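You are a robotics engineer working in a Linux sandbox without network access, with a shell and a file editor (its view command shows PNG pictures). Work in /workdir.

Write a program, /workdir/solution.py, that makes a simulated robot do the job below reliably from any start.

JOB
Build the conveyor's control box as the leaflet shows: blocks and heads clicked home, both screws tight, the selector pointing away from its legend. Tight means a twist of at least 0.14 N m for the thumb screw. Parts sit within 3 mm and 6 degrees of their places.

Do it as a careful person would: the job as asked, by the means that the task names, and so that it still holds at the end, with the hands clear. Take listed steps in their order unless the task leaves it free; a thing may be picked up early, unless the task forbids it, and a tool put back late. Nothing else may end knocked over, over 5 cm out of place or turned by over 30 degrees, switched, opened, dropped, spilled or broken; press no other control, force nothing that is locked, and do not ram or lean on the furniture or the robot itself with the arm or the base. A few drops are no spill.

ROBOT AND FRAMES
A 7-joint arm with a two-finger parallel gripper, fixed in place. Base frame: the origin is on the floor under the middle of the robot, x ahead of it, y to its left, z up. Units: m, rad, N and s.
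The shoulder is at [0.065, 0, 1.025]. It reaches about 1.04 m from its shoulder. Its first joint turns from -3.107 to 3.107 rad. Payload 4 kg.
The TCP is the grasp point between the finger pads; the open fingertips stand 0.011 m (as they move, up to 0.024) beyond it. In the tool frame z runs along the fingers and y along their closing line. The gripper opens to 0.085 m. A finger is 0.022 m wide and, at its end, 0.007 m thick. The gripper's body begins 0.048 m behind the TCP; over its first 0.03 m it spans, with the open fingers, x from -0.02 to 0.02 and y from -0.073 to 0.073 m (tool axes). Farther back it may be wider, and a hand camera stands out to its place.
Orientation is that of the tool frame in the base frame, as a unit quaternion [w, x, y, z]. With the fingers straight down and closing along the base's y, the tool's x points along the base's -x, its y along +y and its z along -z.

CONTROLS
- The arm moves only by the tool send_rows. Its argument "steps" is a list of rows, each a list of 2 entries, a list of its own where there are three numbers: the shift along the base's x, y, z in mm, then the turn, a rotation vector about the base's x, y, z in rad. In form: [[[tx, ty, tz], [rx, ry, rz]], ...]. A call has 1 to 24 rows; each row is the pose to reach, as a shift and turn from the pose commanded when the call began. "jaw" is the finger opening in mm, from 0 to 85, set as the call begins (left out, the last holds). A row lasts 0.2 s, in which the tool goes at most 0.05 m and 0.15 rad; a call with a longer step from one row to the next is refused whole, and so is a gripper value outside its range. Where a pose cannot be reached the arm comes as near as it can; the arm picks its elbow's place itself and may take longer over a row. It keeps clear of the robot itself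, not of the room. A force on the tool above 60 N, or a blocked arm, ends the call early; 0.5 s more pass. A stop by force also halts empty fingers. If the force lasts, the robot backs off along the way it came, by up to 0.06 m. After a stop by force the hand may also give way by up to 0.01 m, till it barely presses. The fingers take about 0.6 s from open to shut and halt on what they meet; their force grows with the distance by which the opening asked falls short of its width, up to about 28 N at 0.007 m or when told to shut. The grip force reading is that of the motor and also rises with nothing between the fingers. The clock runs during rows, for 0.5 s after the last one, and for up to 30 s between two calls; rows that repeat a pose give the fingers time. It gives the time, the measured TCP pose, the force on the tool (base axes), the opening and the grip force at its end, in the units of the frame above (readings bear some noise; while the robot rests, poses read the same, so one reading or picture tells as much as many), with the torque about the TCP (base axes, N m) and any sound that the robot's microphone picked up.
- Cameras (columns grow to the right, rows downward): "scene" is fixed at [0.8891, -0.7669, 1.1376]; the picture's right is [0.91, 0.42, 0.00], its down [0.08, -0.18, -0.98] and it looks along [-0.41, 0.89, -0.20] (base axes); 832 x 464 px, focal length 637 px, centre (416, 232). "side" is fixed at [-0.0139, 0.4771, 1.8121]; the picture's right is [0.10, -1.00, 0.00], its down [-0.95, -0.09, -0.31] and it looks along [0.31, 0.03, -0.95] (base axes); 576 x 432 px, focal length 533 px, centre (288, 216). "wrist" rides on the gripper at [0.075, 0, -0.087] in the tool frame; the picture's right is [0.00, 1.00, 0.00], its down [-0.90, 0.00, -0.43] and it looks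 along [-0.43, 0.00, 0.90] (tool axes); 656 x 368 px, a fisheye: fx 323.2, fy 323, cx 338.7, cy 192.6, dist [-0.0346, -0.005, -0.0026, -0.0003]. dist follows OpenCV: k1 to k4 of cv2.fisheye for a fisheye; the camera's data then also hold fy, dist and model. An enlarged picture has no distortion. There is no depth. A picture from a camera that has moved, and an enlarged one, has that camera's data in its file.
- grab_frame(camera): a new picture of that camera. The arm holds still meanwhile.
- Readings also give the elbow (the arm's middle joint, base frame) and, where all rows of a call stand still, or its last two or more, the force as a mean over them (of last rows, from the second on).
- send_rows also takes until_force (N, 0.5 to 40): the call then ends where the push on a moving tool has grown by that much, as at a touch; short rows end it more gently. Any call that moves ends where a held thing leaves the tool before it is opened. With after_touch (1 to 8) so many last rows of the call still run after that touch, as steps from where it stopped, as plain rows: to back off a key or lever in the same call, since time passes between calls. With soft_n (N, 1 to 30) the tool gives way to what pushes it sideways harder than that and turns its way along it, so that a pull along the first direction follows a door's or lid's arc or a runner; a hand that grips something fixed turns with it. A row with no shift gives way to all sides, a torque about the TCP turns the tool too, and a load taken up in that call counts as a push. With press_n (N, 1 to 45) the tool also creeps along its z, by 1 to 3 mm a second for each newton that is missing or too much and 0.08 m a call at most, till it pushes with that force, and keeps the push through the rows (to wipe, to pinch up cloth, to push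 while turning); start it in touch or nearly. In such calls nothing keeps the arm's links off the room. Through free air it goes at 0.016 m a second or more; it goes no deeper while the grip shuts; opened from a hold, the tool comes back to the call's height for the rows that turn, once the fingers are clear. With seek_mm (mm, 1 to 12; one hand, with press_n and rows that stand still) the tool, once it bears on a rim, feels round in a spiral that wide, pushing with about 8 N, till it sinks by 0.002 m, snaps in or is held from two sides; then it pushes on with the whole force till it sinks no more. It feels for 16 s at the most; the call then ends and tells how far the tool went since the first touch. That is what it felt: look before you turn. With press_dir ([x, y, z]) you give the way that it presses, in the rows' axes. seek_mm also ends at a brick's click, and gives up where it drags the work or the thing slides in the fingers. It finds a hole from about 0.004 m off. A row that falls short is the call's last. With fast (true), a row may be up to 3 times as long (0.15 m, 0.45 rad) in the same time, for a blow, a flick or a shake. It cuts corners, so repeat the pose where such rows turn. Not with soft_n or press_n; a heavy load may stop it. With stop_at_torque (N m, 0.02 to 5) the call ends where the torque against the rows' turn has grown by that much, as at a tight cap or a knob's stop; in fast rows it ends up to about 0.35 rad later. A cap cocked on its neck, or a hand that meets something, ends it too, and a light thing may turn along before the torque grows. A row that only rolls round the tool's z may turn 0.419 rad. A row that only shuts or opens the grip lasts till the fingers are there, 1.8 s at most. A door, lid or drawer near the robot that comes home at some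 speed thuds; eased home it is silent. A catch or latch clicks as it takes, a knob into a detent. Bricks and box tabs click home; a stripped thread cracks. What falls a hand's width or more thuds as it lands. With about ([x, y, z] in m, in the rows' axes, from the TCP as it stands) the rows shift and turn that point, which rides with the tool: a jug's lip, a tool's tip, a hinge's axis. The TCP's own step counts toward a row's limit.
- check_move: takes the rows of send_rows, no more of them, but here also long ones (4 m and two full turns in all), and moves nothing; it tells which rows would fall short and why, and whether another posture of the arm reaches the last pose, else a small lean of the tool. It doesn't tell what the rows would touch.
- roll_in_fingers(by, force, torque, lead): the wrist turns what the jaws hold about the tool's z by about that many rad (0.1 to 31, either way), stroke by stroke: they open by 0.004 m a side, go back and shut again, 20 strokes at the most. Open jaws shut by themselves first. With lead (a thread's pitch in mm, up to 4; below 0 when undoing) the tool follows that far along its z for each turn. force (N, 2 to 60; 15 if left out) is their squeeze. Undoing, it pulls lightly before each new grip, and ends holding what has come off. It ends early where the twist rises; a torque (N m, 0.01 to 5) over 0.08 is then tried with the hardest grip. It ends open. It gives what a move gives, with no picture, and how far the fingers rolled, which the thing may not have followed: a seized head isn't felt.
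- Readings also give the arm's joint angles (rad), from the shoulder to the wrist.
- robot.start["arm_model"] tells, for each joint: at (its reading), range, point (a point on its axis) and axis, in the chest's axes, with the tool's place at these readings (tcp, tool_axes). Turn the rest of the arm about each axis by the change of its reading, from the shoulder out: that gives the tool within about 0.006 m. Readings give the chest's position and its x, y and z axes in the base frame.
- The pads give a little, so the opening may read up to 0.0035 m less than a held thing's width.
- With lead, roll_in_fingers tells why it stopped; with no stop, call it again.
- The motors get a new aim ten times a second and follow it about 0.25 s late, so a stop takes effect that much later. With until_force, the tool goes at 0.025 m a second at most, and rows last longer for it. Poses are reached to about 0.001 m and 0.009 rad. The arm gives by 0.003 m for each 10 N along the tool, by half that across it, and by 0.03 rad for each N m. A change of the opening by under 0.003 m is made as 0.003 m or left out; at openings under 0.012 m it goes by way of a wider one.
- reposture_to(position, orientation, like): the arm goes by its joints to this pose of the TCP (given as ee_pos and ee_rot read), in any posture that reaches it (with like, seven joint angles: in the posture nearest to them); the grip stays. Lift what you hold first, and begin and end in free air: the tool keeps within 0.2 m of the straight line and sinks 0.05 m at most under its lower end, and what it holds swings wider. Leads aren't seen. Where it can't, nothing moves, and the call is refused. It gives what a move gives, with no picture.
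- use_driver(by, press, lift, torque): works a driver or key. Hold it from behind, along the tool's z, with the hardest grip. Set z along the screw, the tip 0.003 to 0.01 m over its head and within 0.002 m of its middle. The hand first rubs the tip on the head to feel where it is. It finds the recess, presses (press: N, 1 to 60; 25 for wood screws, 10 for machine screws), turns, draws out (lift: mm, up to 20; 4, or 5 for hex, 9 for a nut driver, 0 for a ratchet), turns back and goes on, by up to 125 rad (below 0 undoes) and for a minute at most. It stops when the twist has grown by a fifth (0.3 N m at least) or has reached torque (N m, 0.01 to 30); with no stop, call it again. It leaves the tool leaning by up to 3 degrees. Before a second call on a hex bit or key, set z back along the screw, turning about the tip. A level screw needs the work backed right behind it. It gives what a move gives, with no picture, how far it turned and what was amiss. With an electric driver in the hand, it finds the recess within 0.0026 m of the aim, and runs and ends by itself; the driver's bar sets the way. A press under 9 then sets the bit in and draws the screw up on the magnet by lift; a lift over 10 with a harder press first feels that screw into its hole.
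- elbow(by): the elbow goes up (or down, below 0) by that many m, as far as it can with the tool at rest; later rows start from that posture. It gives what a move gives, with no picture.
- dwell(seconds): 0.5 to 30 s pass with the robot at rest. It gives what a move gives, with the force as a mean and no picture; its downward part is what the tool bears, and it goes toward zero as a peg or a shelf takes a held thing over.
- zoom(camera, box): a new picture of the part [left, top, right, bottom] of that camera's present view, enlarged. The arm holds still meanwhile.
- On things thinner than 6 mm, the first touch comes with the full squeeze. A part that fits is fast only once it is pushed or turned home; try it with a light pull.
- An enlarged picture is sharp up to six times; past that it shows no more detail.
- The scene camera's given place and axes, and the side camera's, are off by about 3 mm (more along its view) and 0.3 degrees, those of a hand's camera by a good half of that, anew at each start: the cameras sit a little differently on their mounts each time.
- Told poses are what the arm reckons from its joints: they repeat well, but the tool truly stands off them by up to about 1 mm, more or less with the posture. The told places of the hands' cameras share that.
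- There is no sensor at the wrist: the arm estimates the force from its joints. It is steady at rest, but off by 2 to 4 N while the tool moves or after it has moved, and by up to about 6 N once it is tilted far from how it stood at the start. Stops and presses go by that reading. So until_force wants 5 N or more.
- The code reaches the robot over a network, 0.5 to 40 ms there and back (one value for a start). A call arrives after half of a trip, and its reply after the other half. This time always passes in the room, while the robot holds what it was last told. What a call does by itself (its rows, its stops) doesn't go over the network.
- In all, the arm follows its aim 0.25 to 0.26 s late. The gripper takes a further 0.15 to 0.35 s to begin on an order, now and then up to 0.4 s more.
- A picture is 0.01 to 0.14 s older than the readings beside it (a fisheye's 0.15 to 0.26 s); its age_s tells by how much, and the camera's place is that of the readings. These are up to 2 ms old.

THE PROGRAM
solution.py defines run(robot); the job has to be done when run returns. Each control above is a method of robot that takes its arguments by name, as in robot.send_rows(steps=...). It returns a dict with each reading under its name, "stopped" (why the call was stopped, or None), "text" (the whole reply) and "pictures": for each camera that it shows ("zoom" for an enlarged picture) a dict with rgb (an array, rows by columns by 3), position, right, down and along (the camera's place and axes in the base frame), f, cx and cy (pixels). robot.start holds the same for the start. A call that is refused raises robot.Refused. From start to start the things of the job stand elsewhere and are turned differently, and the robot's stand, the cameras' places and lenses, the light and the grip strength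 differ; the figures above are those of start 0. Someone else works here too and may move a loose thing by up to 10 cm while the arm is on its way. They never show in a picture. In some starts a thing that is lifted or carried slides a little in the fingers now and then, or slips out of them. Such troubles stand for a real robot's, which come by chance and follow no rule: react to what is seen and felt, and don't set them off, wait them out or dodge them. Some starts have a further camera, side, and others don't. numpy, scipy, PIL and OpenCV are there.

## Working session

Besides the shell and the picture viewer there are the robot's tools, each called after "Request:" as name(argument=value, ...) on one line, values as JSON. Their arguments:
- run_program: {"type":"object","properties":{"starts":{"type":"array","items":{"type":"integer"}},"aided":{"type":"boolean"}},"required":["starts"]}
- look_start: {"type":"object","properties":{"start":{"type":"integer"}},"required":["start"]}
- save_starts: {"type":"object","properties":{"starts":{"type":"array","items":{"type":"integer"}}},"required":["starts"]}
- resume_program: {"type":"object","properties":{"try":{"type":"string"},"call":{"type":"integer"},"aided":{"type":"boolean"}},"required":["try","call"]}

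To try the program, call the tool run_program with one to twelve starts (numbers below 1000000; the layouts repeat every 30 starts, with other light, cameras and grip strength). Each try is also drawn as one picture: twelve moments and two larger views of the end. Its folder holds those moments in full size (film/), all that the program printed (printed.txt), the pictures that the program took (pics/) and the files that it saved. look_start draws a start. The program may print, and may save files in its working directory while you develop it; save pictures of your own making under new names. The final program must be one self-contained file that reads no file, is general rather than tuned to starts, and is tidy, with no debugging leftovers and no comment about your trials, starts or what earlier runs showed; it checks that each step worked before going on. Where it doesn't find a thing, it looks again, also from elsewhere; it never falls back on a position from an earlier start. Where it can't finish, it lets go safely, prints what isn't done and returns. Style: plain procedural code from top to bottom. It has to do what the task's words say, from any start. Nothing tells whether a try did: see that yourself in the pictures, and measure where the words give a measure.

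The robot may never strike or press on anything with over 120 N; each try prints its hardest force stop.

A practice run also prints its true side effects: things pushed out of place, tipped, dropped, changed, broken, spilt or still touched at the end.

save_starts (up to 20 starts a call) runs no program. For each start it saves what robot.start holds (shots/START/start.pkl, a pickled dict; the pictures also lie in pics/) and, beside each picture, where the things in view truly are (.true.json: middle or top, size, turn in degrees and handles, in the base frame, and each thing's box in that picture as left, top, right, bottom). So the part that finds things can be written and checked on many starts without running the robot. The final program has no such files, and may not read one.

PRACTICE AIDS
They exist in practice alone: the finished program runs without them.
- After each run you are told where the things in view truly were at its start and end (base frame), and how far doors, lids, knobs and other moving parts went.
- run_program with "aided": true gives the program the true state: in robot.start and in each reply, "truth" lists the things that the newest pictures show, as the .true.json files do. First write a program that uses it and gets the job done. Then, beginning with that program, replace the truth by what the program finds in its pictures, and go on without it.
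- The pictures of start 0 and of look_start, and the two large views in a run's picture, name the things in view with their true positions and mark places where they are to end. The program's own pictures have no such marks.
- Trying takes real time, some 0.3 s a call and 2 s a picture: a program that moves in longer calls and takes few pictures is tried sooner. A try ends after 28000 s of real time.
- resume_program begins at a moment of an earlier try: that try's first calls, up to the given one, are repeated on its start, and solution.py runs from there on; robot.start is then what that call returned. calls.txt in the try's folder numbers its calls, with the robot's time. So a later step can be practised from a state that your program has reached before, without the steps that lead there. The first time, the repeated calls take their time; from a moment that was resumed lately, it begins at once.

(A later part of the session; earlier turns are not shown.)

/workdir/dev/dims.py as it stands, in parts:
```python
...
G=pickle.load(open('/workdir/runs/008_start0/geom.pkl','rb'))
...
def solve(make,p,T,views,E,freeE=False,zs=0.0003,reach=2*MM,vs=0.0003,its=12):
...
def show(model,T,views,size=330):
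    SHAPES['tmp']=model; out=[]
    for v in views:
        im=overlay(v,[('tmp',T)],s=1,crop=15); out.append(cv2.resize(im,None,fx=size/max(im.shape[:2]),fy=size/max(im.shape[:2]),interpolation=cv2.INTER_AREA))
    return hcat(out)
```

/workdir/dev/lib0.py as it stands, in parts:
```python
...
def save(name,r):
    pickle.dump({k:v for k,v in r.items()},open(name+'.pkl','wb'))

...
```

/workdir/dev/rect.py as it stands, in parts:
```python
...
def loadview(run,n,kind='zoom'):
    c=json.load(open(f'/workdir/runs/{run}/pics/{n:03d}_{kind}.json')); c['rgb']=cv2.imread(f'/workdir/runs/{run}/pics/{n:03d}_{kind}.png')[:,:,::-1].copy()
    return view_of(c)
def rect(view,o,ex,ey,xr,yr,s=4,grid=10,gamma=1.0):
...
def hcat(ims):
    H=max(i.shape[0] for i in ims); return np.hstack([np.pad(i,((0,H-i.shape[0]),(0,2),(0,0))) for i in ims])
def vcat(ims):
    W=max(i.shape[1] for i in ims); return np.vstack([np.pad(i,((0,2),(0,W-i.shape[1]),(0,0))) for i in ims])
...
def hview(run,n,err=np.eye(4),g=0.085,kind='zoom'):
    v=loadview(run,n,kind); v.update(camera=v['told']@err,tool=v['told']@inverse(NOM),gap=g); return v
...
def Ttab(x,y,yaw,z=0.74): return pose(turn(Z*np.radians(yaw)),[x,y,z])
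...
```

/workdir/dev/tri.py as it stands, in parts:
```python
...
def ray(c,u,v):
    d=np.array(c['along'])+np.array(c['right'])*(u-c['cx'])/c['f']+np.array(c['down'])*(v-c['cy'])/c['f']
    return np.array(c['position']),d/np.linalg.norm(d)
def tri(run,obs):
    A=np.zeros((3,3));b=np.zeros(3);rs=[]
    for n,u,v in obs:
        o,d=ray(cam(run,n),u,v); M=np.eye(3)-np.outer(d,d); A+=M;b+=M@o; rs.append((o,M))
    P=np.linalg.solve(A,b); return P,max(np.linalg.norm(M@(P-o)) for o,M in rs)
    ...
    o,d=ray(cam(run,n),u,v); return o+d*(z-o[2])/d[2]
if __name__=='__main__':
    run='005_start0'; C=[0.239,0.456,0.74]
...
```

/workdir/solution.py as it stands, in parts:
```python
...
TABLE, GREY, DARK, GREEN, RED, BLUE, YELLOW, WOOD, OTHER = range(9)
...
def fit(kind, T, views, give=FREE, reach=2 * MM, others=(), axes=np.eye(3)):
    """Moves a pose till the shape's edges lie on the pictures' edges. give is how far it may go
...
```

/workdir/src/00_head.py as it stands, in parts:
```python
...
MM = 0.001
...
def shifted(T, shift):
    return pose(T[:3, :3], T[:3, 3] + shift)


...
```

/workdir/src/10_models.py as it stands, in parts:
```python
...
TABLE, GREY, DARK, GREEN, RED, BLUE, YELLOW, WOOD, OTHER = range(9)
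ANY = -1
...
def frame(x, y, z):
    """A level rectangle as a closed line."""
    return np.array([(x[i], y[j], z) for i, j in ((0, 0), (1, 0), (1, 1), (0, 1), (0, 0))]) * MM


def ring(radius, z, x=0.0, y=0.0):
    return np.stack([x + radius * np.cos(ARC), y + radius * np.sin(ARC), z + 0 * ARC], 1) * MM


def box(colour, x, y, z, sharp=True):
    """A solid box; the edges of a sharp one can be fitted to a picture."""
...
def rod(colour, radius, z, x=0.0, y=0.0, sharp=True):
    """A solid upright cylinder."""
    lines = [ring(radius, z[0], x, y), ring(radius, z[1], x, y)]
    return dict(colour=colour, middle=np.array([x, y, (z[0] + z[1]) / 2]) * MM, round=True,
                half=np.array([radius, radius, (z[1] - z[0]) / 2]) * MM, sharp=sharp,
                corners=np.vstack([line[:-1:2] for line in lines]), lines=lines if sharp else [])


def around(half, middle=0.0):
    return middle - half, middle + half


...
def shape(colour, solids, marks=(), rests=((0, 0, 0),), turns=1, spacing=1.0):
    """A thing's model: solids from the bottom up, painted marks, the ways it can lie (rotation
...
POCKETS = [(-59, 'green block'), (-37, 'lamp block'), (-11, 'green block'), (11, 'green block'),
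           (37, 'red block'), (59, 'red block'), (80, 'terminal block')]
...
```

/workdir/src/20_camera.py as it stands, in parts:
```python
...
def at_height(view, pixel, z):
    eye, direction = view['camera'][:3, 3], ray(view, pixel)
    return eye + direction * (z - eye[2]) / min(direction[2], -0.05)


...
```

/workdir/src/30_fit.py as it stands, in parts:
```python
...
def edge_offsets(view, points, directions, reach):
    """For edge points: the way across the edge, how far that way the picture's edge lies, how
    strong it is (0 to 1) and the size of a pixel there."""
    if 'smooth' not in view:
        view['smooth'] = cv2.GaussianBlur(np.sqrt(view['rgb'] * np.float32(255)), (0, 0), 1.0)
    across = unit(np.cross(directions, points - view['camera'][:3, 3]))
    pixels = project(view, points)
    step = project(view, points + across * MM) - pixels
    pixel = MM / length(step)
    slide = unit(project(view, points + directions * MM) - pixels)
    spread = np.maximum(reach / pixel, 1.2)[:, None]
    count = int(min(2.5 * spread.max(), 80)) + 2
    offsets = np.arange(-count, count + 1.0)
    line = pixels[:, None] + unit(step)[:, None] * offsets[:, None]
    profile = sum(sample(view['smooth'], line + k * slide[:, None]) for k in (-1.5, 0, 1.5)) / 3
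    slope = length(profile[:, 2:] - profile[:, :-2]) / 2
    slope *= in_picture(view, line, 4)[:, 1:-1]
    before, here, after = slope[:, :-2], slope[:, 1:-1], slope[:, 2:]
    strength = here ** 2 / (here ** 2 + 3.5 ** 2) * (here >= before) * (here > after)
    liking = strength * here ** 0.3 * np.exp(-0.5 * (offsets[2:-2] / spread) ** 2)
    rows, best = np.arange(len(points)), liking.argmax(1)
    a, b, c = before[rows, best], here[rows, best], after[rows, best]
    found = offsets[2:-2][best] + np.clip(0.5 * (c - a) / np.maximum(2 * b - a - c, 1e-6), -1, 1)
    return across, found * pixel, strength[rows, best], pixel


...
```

View /workdir/pics/a.png

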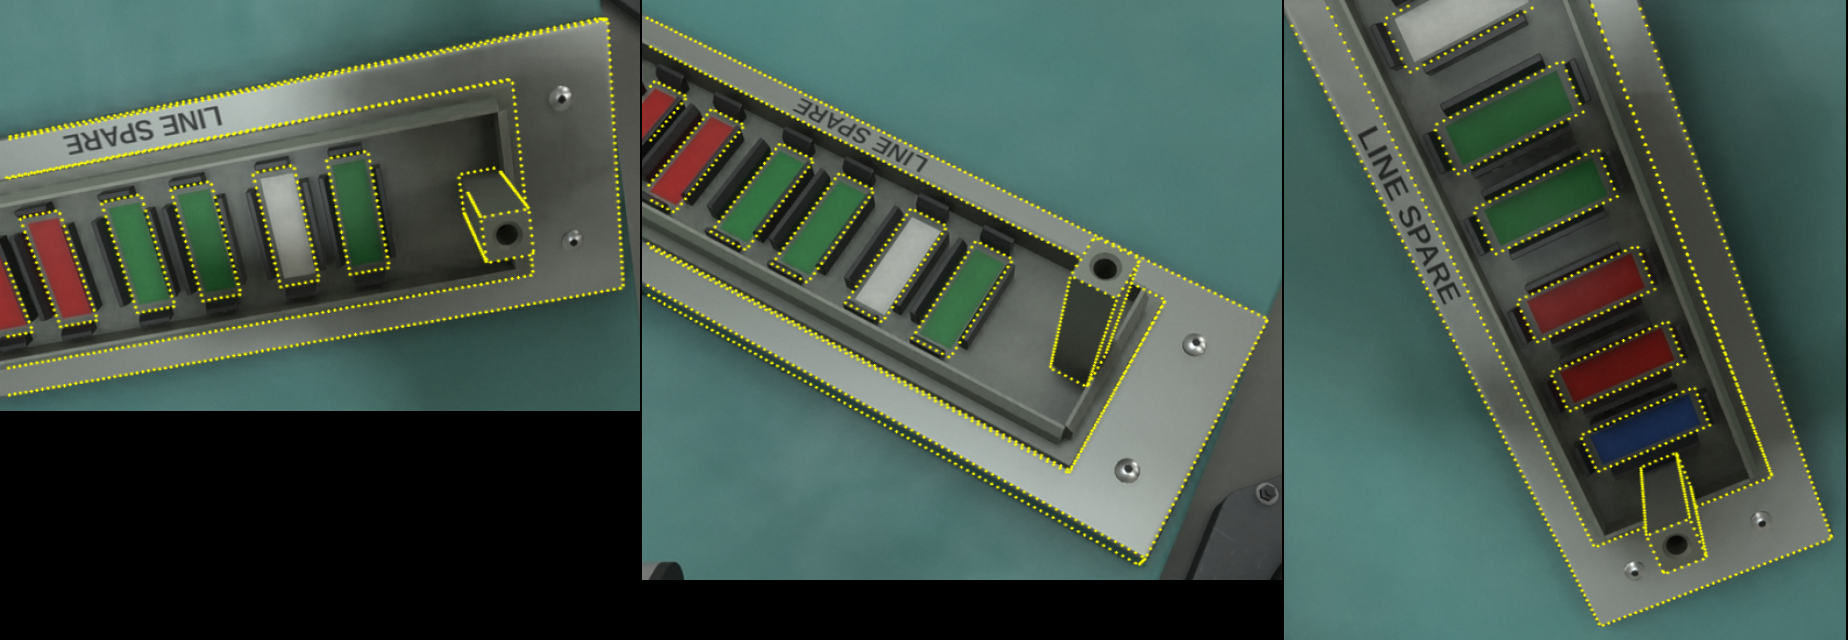

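```bash
cd /workdir; python3 - <<'EOF'
s=open('/workdir/src/30_fit.py').read()
s=s.replace("""        view['smooth'] = cv2.GaussianBlur(np.sqrt(view['rgb'] * np.float32(255)), (0, 0), 1.0)
""","""        level = cv2.GaussianBlur(np.sqrt(view['rgb'] * np.float32(255)), (0, 0), 1.0)
        grey = level.mean(2, keepdims=True)
        view['smooth'] = grey + 2.5 * (level - grey)
""").replace("here ** 0.3","here ** 0.5")
open('/workdir/src/30_fit.py','w').write(s)
EOF
python3 - <<'EOF'
exec(open('/workdir/dev/dims.py').read())
def mk(p):
    xs=[p['x%d'%i] for i in range(7)]
    return shape(GREY,[box(GREY,around(138),around(40),(0,8),False),box(GREY,around(p['l']),around(p['w']),(p['H2'],p['h']))]
     +[box(ANY,around(104),y,(12,20),sharp=False) for y in ((-25,-22),(22,25))]
     +[box(GREY,around(p['pw'],x),around(p['pw']),(p['h'],62)) for x in (-p['px'],p['px'])],
     [frame(around(p['a'],x),around(p['b']),p['pz']) for x in xs]+[frame(around(p['L']),around(p['W']),p['H'])],spacing=2)
E=np.load('/workdir/dev/E0.npy')
p=dict(L=139,W=41,H=8.2,H2=8.2,l=110,w=30,h=11,pw=6,px=97,a=5,b=16,pz=12,**{'x%d'%i:x for i,(x,_) in enumerate(POCKETS)})
p,T,E,m=solve(mk,p,Ttab(0.2384,0.4566,41.16,0.7401),G['base'],E,True,zs=0.002,reach=0.6*MM)
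np.save('/workdir/dev/E0.npy',E)
rows=[]
def go(name,mk,p,T,**k):
    p,T,_,m=solve(mk,p,T,G[name],E,**k); rows.append(show(m,T,G[name][:5],300)); return T
go('green block',lambda p:shape(GREEN,[box(GREEN,around(p['a']),around(p['b']),(0,p['h']))]+[rod(ANY,p['r'],(p['h'],p['h']+.3),y=y) for y in(-p['y'],p['y'])]+[rod(DARK,p['pr'],(p['h'],p['ph']))]),dict(a=5.9,b=17.9,h=27.9,r=2.8,y=12,pr=3,ph=32.9),Ttab(0.417,0.289,173))
go('screw',lambda p:shape(GREY,[rod(ANY,p['r0'],(0,p['z1'])),rod(ANY,6,(p['z1'],p['z2'])),rod(ANY,p['r'],(p['z2'],p['z3']))],spacing=0.7),dict(r0=2.4,z1=12,z2=16,r=9.3,z3=28),Ttab(0.443,0.456,0))
hd=lambda p,top,marks=[]:shape(GREEN,[rod(DARK,p['r0'],(0,p['z1'])),rod(ANY,p['r1'],(p['z1'],p['z2']))]+top,marks+[ring(p['r2'],p['z3'])])
h0=dict(r0=10.7,z1=12,r1=16.5,z2=21,r2=15,z3=22)
go('button head',lambda p:hd(p,[rod(GREEN,p['r'],(p['z3'],p['z']))]),dict(h0,r=12,z=26),Ttab(0.618,0.43,0))
go('selector head',lambda p:hd(p,[rod(DARK,p['r'],(p['z3'],p['z'])),box(DARK,around(p['a']),around(p['b']),(28,p['h']))],[frame(around(p['m']),(p['m0'],p['m1']),42)]),dict(h0,r=13.3,z=27,a=4.5,b=16,h=41.8,m=1.2,m0=3,m1=16),Ttab(0.481,0.095,-77))
go('mushroom head',lambda p:hd(p,[rod(RED,9,(22,29),sharp=False),rod(RED,p['r'],(p['za'],p['zb'])),rod(RED,13,(37,42),sharp=False)]),dict(h0,r=19,za=29,zb=37),Ttab(0.571,0.271,0),reach=5*MM)
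cv2.imwrite('/workdir/pics/a.png',vcat(rows))
EOF
```

```text
{'L': 139.0, 'W': 41.1, 'H': 7.93, 'H2': 10.45, 'l': 110.19, 'w': 30.29, 'h': 10.46, 'pw': 5.89, 'px': 96.9, 'a': 5.0, 'b': 15.99, 'pz': 12.46, 'x0': -58.84, 'x1': -36.85, 'x2': -10.88, 'x3': 11.12, 'x4': 37.09, 'x5': 59.05, 'x6': 80.0} [238.44 456.62 740.3 ] yaw 41.16 tilt 0.0 q [0.76 0.84 0.82 0.76 0.84 0.72 0.81 0.85 0.82 0.71 0.86 0.83] off rms [0.12 0.13 0.13]
E [-1.659  0.395 -0.644] [-0.014  0.096  0.092]
{'a': 5.83, 'b': 17.76, 'h': 28.32, 'r': 3.01, 'y': 12.02, 'pr': 3.0, 'ph': 32.95} [416.75 289.78 740.06] yaw 172.88 tilt 0.0 q [0.88 0.84 0.85 0.83 0.93] off rms [0.1  0.15 0.03]
{'r0': 2.47, 'z1': 12.37, 'z2': 16.46, 'r': 9.09, 'z3': 28.52} [442.76 456.61 740.06] yaw -1.19 tilt 0.0 q [0.73 0.78 0.82 0.82 0.98] off rms [0.05 0.05 0.03]
{'r0': 9.66, 'z1': 13.78, 'r1': 16.39, 'z2': 22.76, 'r2': 16.41, 'z3': 22.81, 'r': 12.49, 'z': 27.43} [617.56 430.4  740.14] yaw 3.29 tilt 0.0 q [0.8  0.75 0.79 0.8  0.77] off rms [0.13 0.1  0.08]
{'r0': 8.31, 'z1': 11.59, 'r1': 15.38, 'z2': 20.84, 'r2': 15.34, 'z3': 20.94, 'r': 13.71, 'z': 24.69, 'a': 4.38, 'b': 15.6, 'h': 41.2, 'm': 1.29, 'm0': 2.03, 'm1': 15.25} [481.26  95.39 740.26] yaw -77.50 tilt 0.0 q [0.64 0.67 0.61 0.66 0.93] off rms [0.09 0.24 0.03]
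{'r0': 10.66, 'z1': 12.12, 'r1': 15.8, 'z2': 21.12, 'r2': 15.09, 'z3': 21.95, 'r': 18.62, 'za': 29.07, 'zb': 36.55} [567.71 265.79 740.  ] yaw 6.87 tilt 0.0 q [0.13 0.08 0.07 0.07 0.12] off rms [0.02 0.   0.  ]
```

View /workdir/pics/a.png

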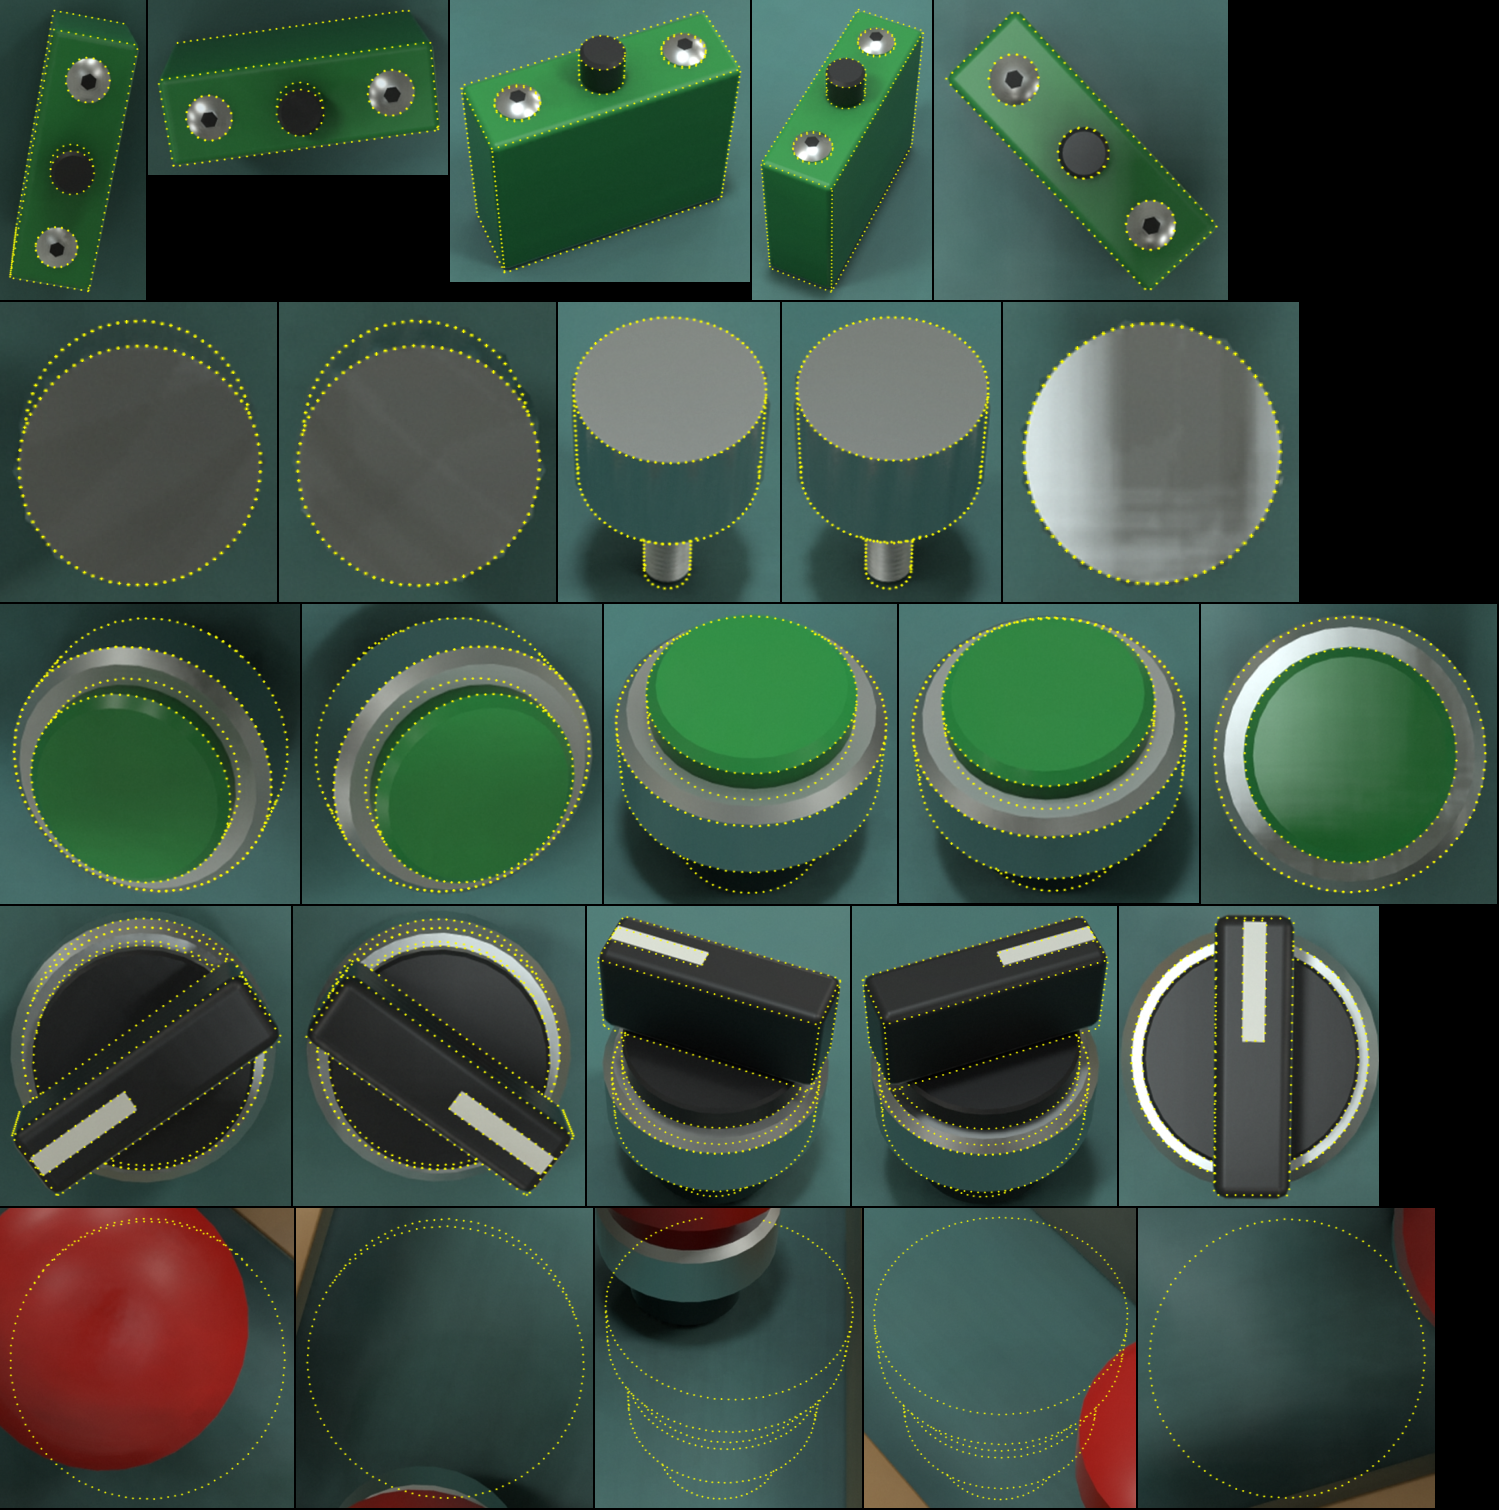

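```bash
cd /workdir; python3 - <<'EOF'
exec(open('/workdir/dev/dims.py').read())
E=np.load('/workdir/dev/E0.npy')
rows=[]
def go(name,mk,p,T,sz=250,**k):
    p,T,_,m=solve(mk,p,T,G[name],E,zs=0.00002,**k); rows.append(show(m,T,G[name][:5],sz)); return T
def centroid(name,test,z):
    out=[]
    for v in G[name]:
        v['camera']=v['told']@E; m=test(v['rgb'].astype(float)).astype(np.uint8)
        n,l,st,c=cv2.connectedComponentsWithStats(m); i=1+st[1:,4].argmax(); out.append(at_height(v,c[i],z))
        ys,xs=np.nonzero(l==i); P=np.array([at_height(v,p,z) for p in np.stack([xs,ys],1)[::200]]); print(cv2.minAreaRect((P[:,:2]*1000).astype(np.float32))) if len(out)==1 else 0
    return np.array(out)
zt=0.7404
hd=lambda p,top,marks=[]:shape(GREEN,[rod(DARK,p['r0'],(1,12)),rod(ANY,16.4,(p['z1'],22.4))]+top,marks+[ring(p['r2'],p['z3'])])
h0=dict(r0=10.7,z1=13,r2=14.7,z3=24)
go('button head',lambda p:hd(p,[rod(GREEN,p['r'],(24,p['z']))]),dict(h0,r=12.5,z=27),Ttab(0.61756,0.4304,0,zt),reach=0.5*MM)
go('selector head',lambda p:hd(p,[rod(DARK,p['r'],(24,p['z'])),box(DARK,around(p['a']),around(p['b']),(28,p['h']))],[frame(around(p['m']),(p['m0'],p['m1']),42)]),dict(h0,r=13.3,z=27,a=4.4,b=15.7,h=41.3,m=1.3,m0=2,m1=15.3),Ttab(0.48126,0.0954,-77.5,zt),reach=0.5*MM)
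red=lambda a:a[...,0]>1.8*a[...,1]+5
c=centroid('mushroom head',red,0.778); print(c)
for n in ('drilled rack','slotted rack'):
    print(centroid(n,lambda a:(a[...,0]>1.5*a[...,2]+5)&(a[...,1]>1.2*a[...,2])&(a[...,0]>1.15*a[...,1]),0.755))
v=hview('006_start0',86,E); m=red(v['rgb'].astype(float)); ys,xs=np.nonzero(m); P=at_height(v,(xs.mean(),ys.mean()),0.778); print(P)
G['mushroom head']=[hview('005_start0',66,E),v,hview('006_start0',88,E),G['mushroom head'][0],G['mushroom head'][2]]
go('mushroom head',lambda p:hd(p,[rod(RED,9,(22,29),sharp=False),rod(RED,p['r'],(p['za'],p['zb'])),rod(RED,13,(37,42),sharp=False)]),dict(h0,r=19,za=30,zb=38),Ttab(P[0],P[1],0,zt),reach=3*MM)
def pl(p):
    bars=[((-20,20),(-27,-14.4)),((-20,20),(14.4,20)),((-20,-14.4),around(14.4)),((14.4,20),around(14.4))]
    return shape(YELLOW,[box(1,x,y,(0,2.5),sharp=False) for x,y in bars],box(1,around(p['a']),(-p['b0'],p['b1']),(0,p['h']))['lines']+[frame(around(p['w']),around(p['w2']),z) for z in (0,p['h1'])]+[frame(around(p['c']),around(p['c']),4)])
go('yellow plate',pl,dict(a=20,b0=27,b1=20,h=3.8,w=14.4,w2=14.4,h1=2.5,c=16),shifted(Ttab(0.088,0.726,143,zt),Ttab(0,0,143)[:3,1]*0.0035),reach=1*MM)
def cv(p):
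    return shape(GREY,[box(DARK,(110,132),around(9),(16,34),sharp=False),box(GREY,around(p['a']),around(p['b']),(0,p['h']))]+[box(GREY,around(p['s'],x),around(p['s']),(p['h'],p['H'])) for x in(-p['x'],0,p['x'])],[ring(p['r'],p['H']+.1,x) for x in(-p['x'],0,p['x'])]+[ring(p['r2'],p['h']+.1,x) for x in (-p['px'],p['px'])],spacing=2)
go('cover',cv,dict(a=110,b=30,h=54,s=14,H=58,x=48,r=11.5,r2=3,px=97),shifted(Ttab(0.657,0.274,-45,zt),-Ttab(0,0,-45)[:3,0]*0.011),sz=330)
cv2.imwrite('/workdir/pics/a.png',vcat(rows))
EOF
```

```text
{'r0': 10.42, 'z1': 13.36, 'r2': 15.02, 'z3': 24.3, 'r': 12.48, 'z': 27.02} [617.59 430.45 740.4 ] yaw 3.42 tilt 0.0 q [0.87 0.83 0.85 0.88 0.86] off rms [0.16 0.11 0.1 ]
{'r0': 10.55, 'z1': 13.13, 'r2': 15.03, 'z3': 24.08, 'r': 13.51, 'z': 27.47, 'a': 4.4, 'b': 15.68, 'h': 41.06, 'm': 1.29, 'm0': 1.95, 'm1': 15.17} [481.27  95.39 740.4 ] yaw -77.54 tilt 0.0 q [0.76 0.8  0.79 0.84 0.9 ] off rms [0.07 0.18 0.02]
((572.9100341796875, 260.8873291015625), (36.342201232910156, 37.758628845214844), 82.1812744140625)
[[0.573 0.259 0.778]
 [0.585 0.252 0.778]
 [0.587 0.257 0.778]
 [0.588 0.246 0.778]
 [0.592 0.259 0.778]]
((573.27734375, 188.41204833984375), (55.884605407714844, 240.63612365722656), 44.86735534667969)
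[[0.578 0.183 0.755]
 [0.558 0.204 0.755]
 [0.562 0.199 0.755]
 [0.577 0.185 0.755]]
((224.40652465820312, 699.4443359375), (64.73101806640625, 190.89488220214844), 44.854591369628906)
[[0.234 0.688 0.755]
 [0.222 0.697 0.755]
 [0.215 0.707 0.755]
 [0.232 0.698 0.755]]
[0.573 0.26  0.778]
{'r0': 10.0, 'z1': 12.89, 'r2': 14.59, 'z3': 23.35, 'r': 19.08, 'za': 31.8, 'zb': 39.65} [572.69 259.85 740.4 ] yaw 0.34 tilt 0.0 q [0.72 0.61 0.76 0.98 0.13] off rms [0.24 0.3  0.12]
{'a': 19.95, 'b0': 28.95, 'b1': 18.03, 'h': 3.66, 'w': 14.37, 'w2': 14.39, 'h1': 2.68, 'c': 15.57} [ 84.11 723.09 740.4 ] yaw 142.97 tilt 0.0 q [0.8  0.79 0.89 0.92 0.9 ] off rms [0.21 0.13 0.18]
{'a': 109.86, 'b': 29.79, 'h': 53.87, 's': 14.0, 'H': 58.44, 'x': 47.96, 'r': 10.84, 'r2': 2.76, 'px': 96.7} [649.57 282.65 740.4 ] yaw -45.43 tilt 0.0 q [0.78 0.76 0.78 0.81 0.79] off rms [0.16 0.07 0.03]
```

View /workdir/pics/a.png

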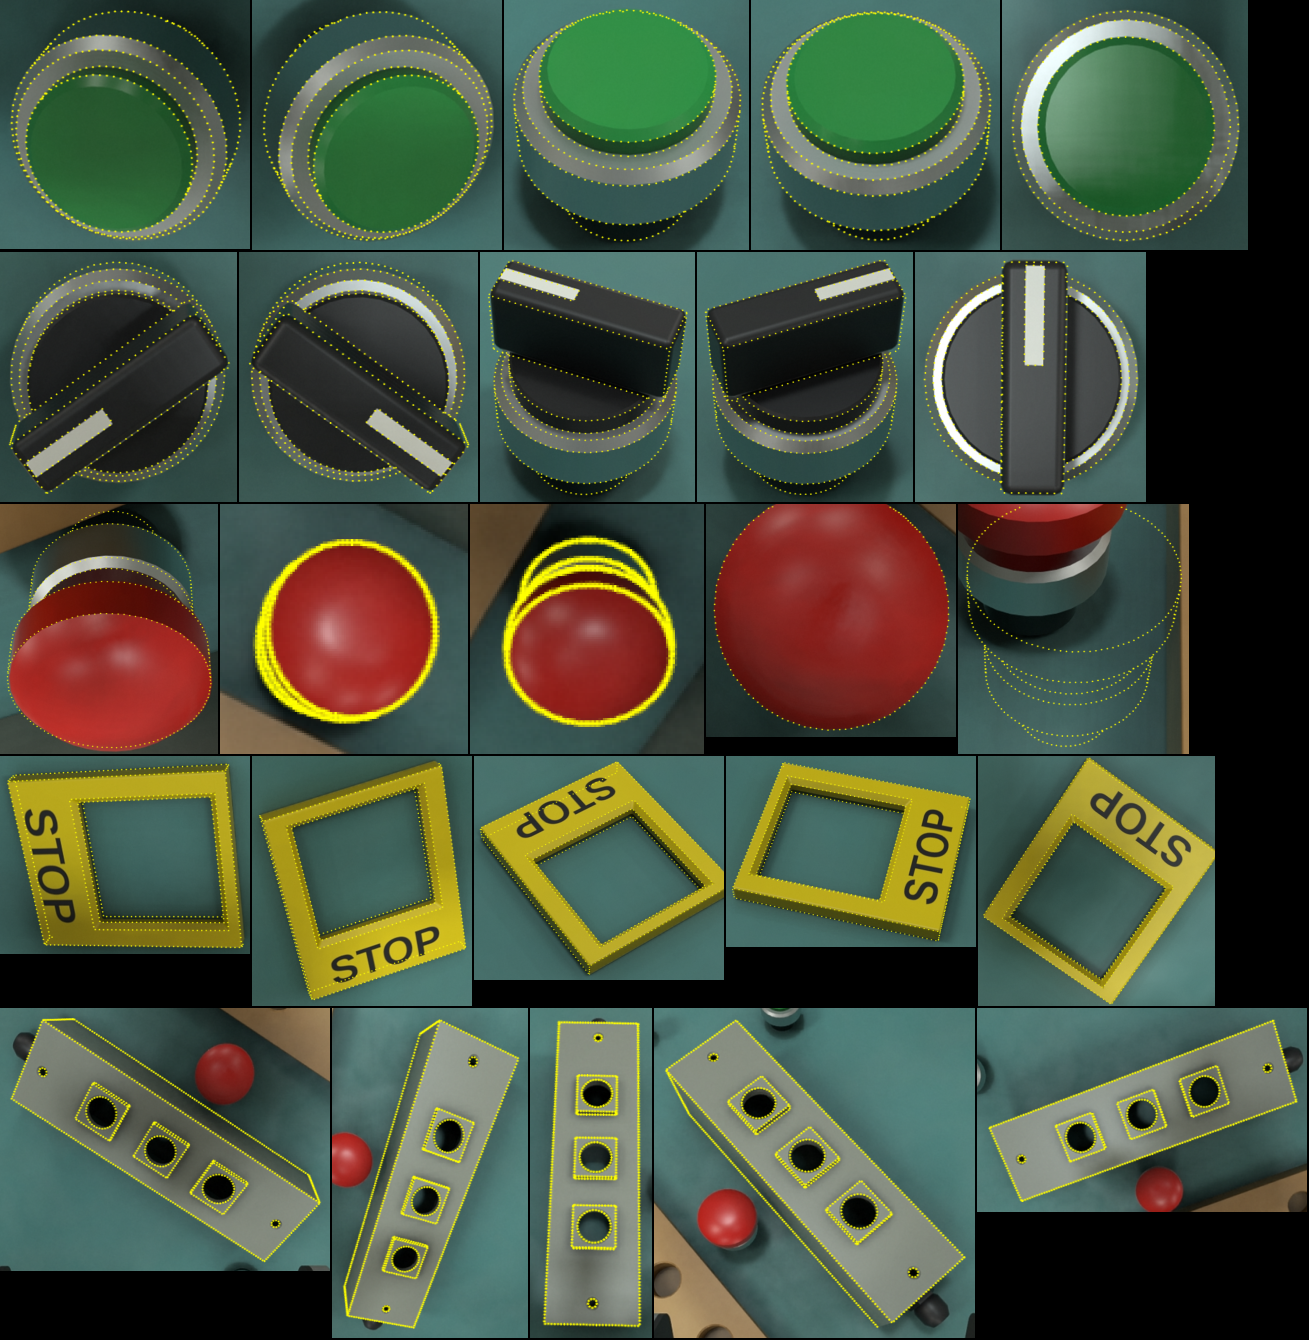

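```bash
cd /workdir
python3 - <<'EOF'
exec(open('/workdir/dev/dims.py').read())
E=np.load('/workdir/dev/E0.npy')
rows=[]; zt=0.7404
def go(name,mk,p,T,sz=330,**k):
    p,T,_,m=solve(mk,p,T,G[name],E,zs=0.00002,**k); rows.append(show(m,T,G[name][:5],sz)); return T
go('drilled rack',lambda p:shape(WOOD,[box(WOOD,around(p['a']),around(p['b']),(0,p['h']))],spacing=2),dict(a=118,b=25,h=20),Ttab(0.5733,0.1884,-45.1,zt),reach=4*MM)
go('slotted rack',lambda p:shape(WOOD,[box(WOOD,around(p['a']),around(p['b']),(0,p['h']))]+[box(WOOD,around(p['t'],x*p['d']),around(p['w']),(p['h'],p['H'])) for x in np.arange(6)-2.5],spacing=2),dict(a=97,b=33,h=6,t=2,d=32,w=20,H=16),Ttab(0.2244,0.6994,-45.1,zt),reach=3*MM)
# leaflet by triangulation
exec(open('/workdir/dev/tri.py').read().split("if __name__")[0].replace('def ray','def ray2').replace('ray(cam','ray2(cam'))
vs=[loadview('003_start0',1),loadview('003_start0',2)]
im=hcat([cv2.resize(v['rgb'][:,:,::-1],None,fx=1,fy=1) for v in vs]); rows.append(im); print([v['rgb'].shape for v in vs],[r.shape for r in rows])
cv2.imwrite('/workdir/pics/a.png',vcat(rows[::-1]))
EOF
```

```text
{'a': 121.9, 'b': 28.02, 'h': 20.18} [571.34 190.27 740.4 ] yaw -45.03 tilt 0.0 q [0.97 0.97 0.96 0.89] off rms [0.12 0.08 0.05]
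{'a': 100.14, 'b': 34.03, 'h': 4.5, 't': 1.66, 'd': 32.91, 'w': 23.03, 'H': 11.08} [224.95 703.36 740.4 ] yaw -45.84 tilt 0.0 q [0.41 0.41 0.45 0.49] off rms [0.11 0.1  0.03]
[(432, 576, 3), (464, 832, 3)] [(330, 934, 3), (330, 1009, 3), (464, 1412, 3)]
```

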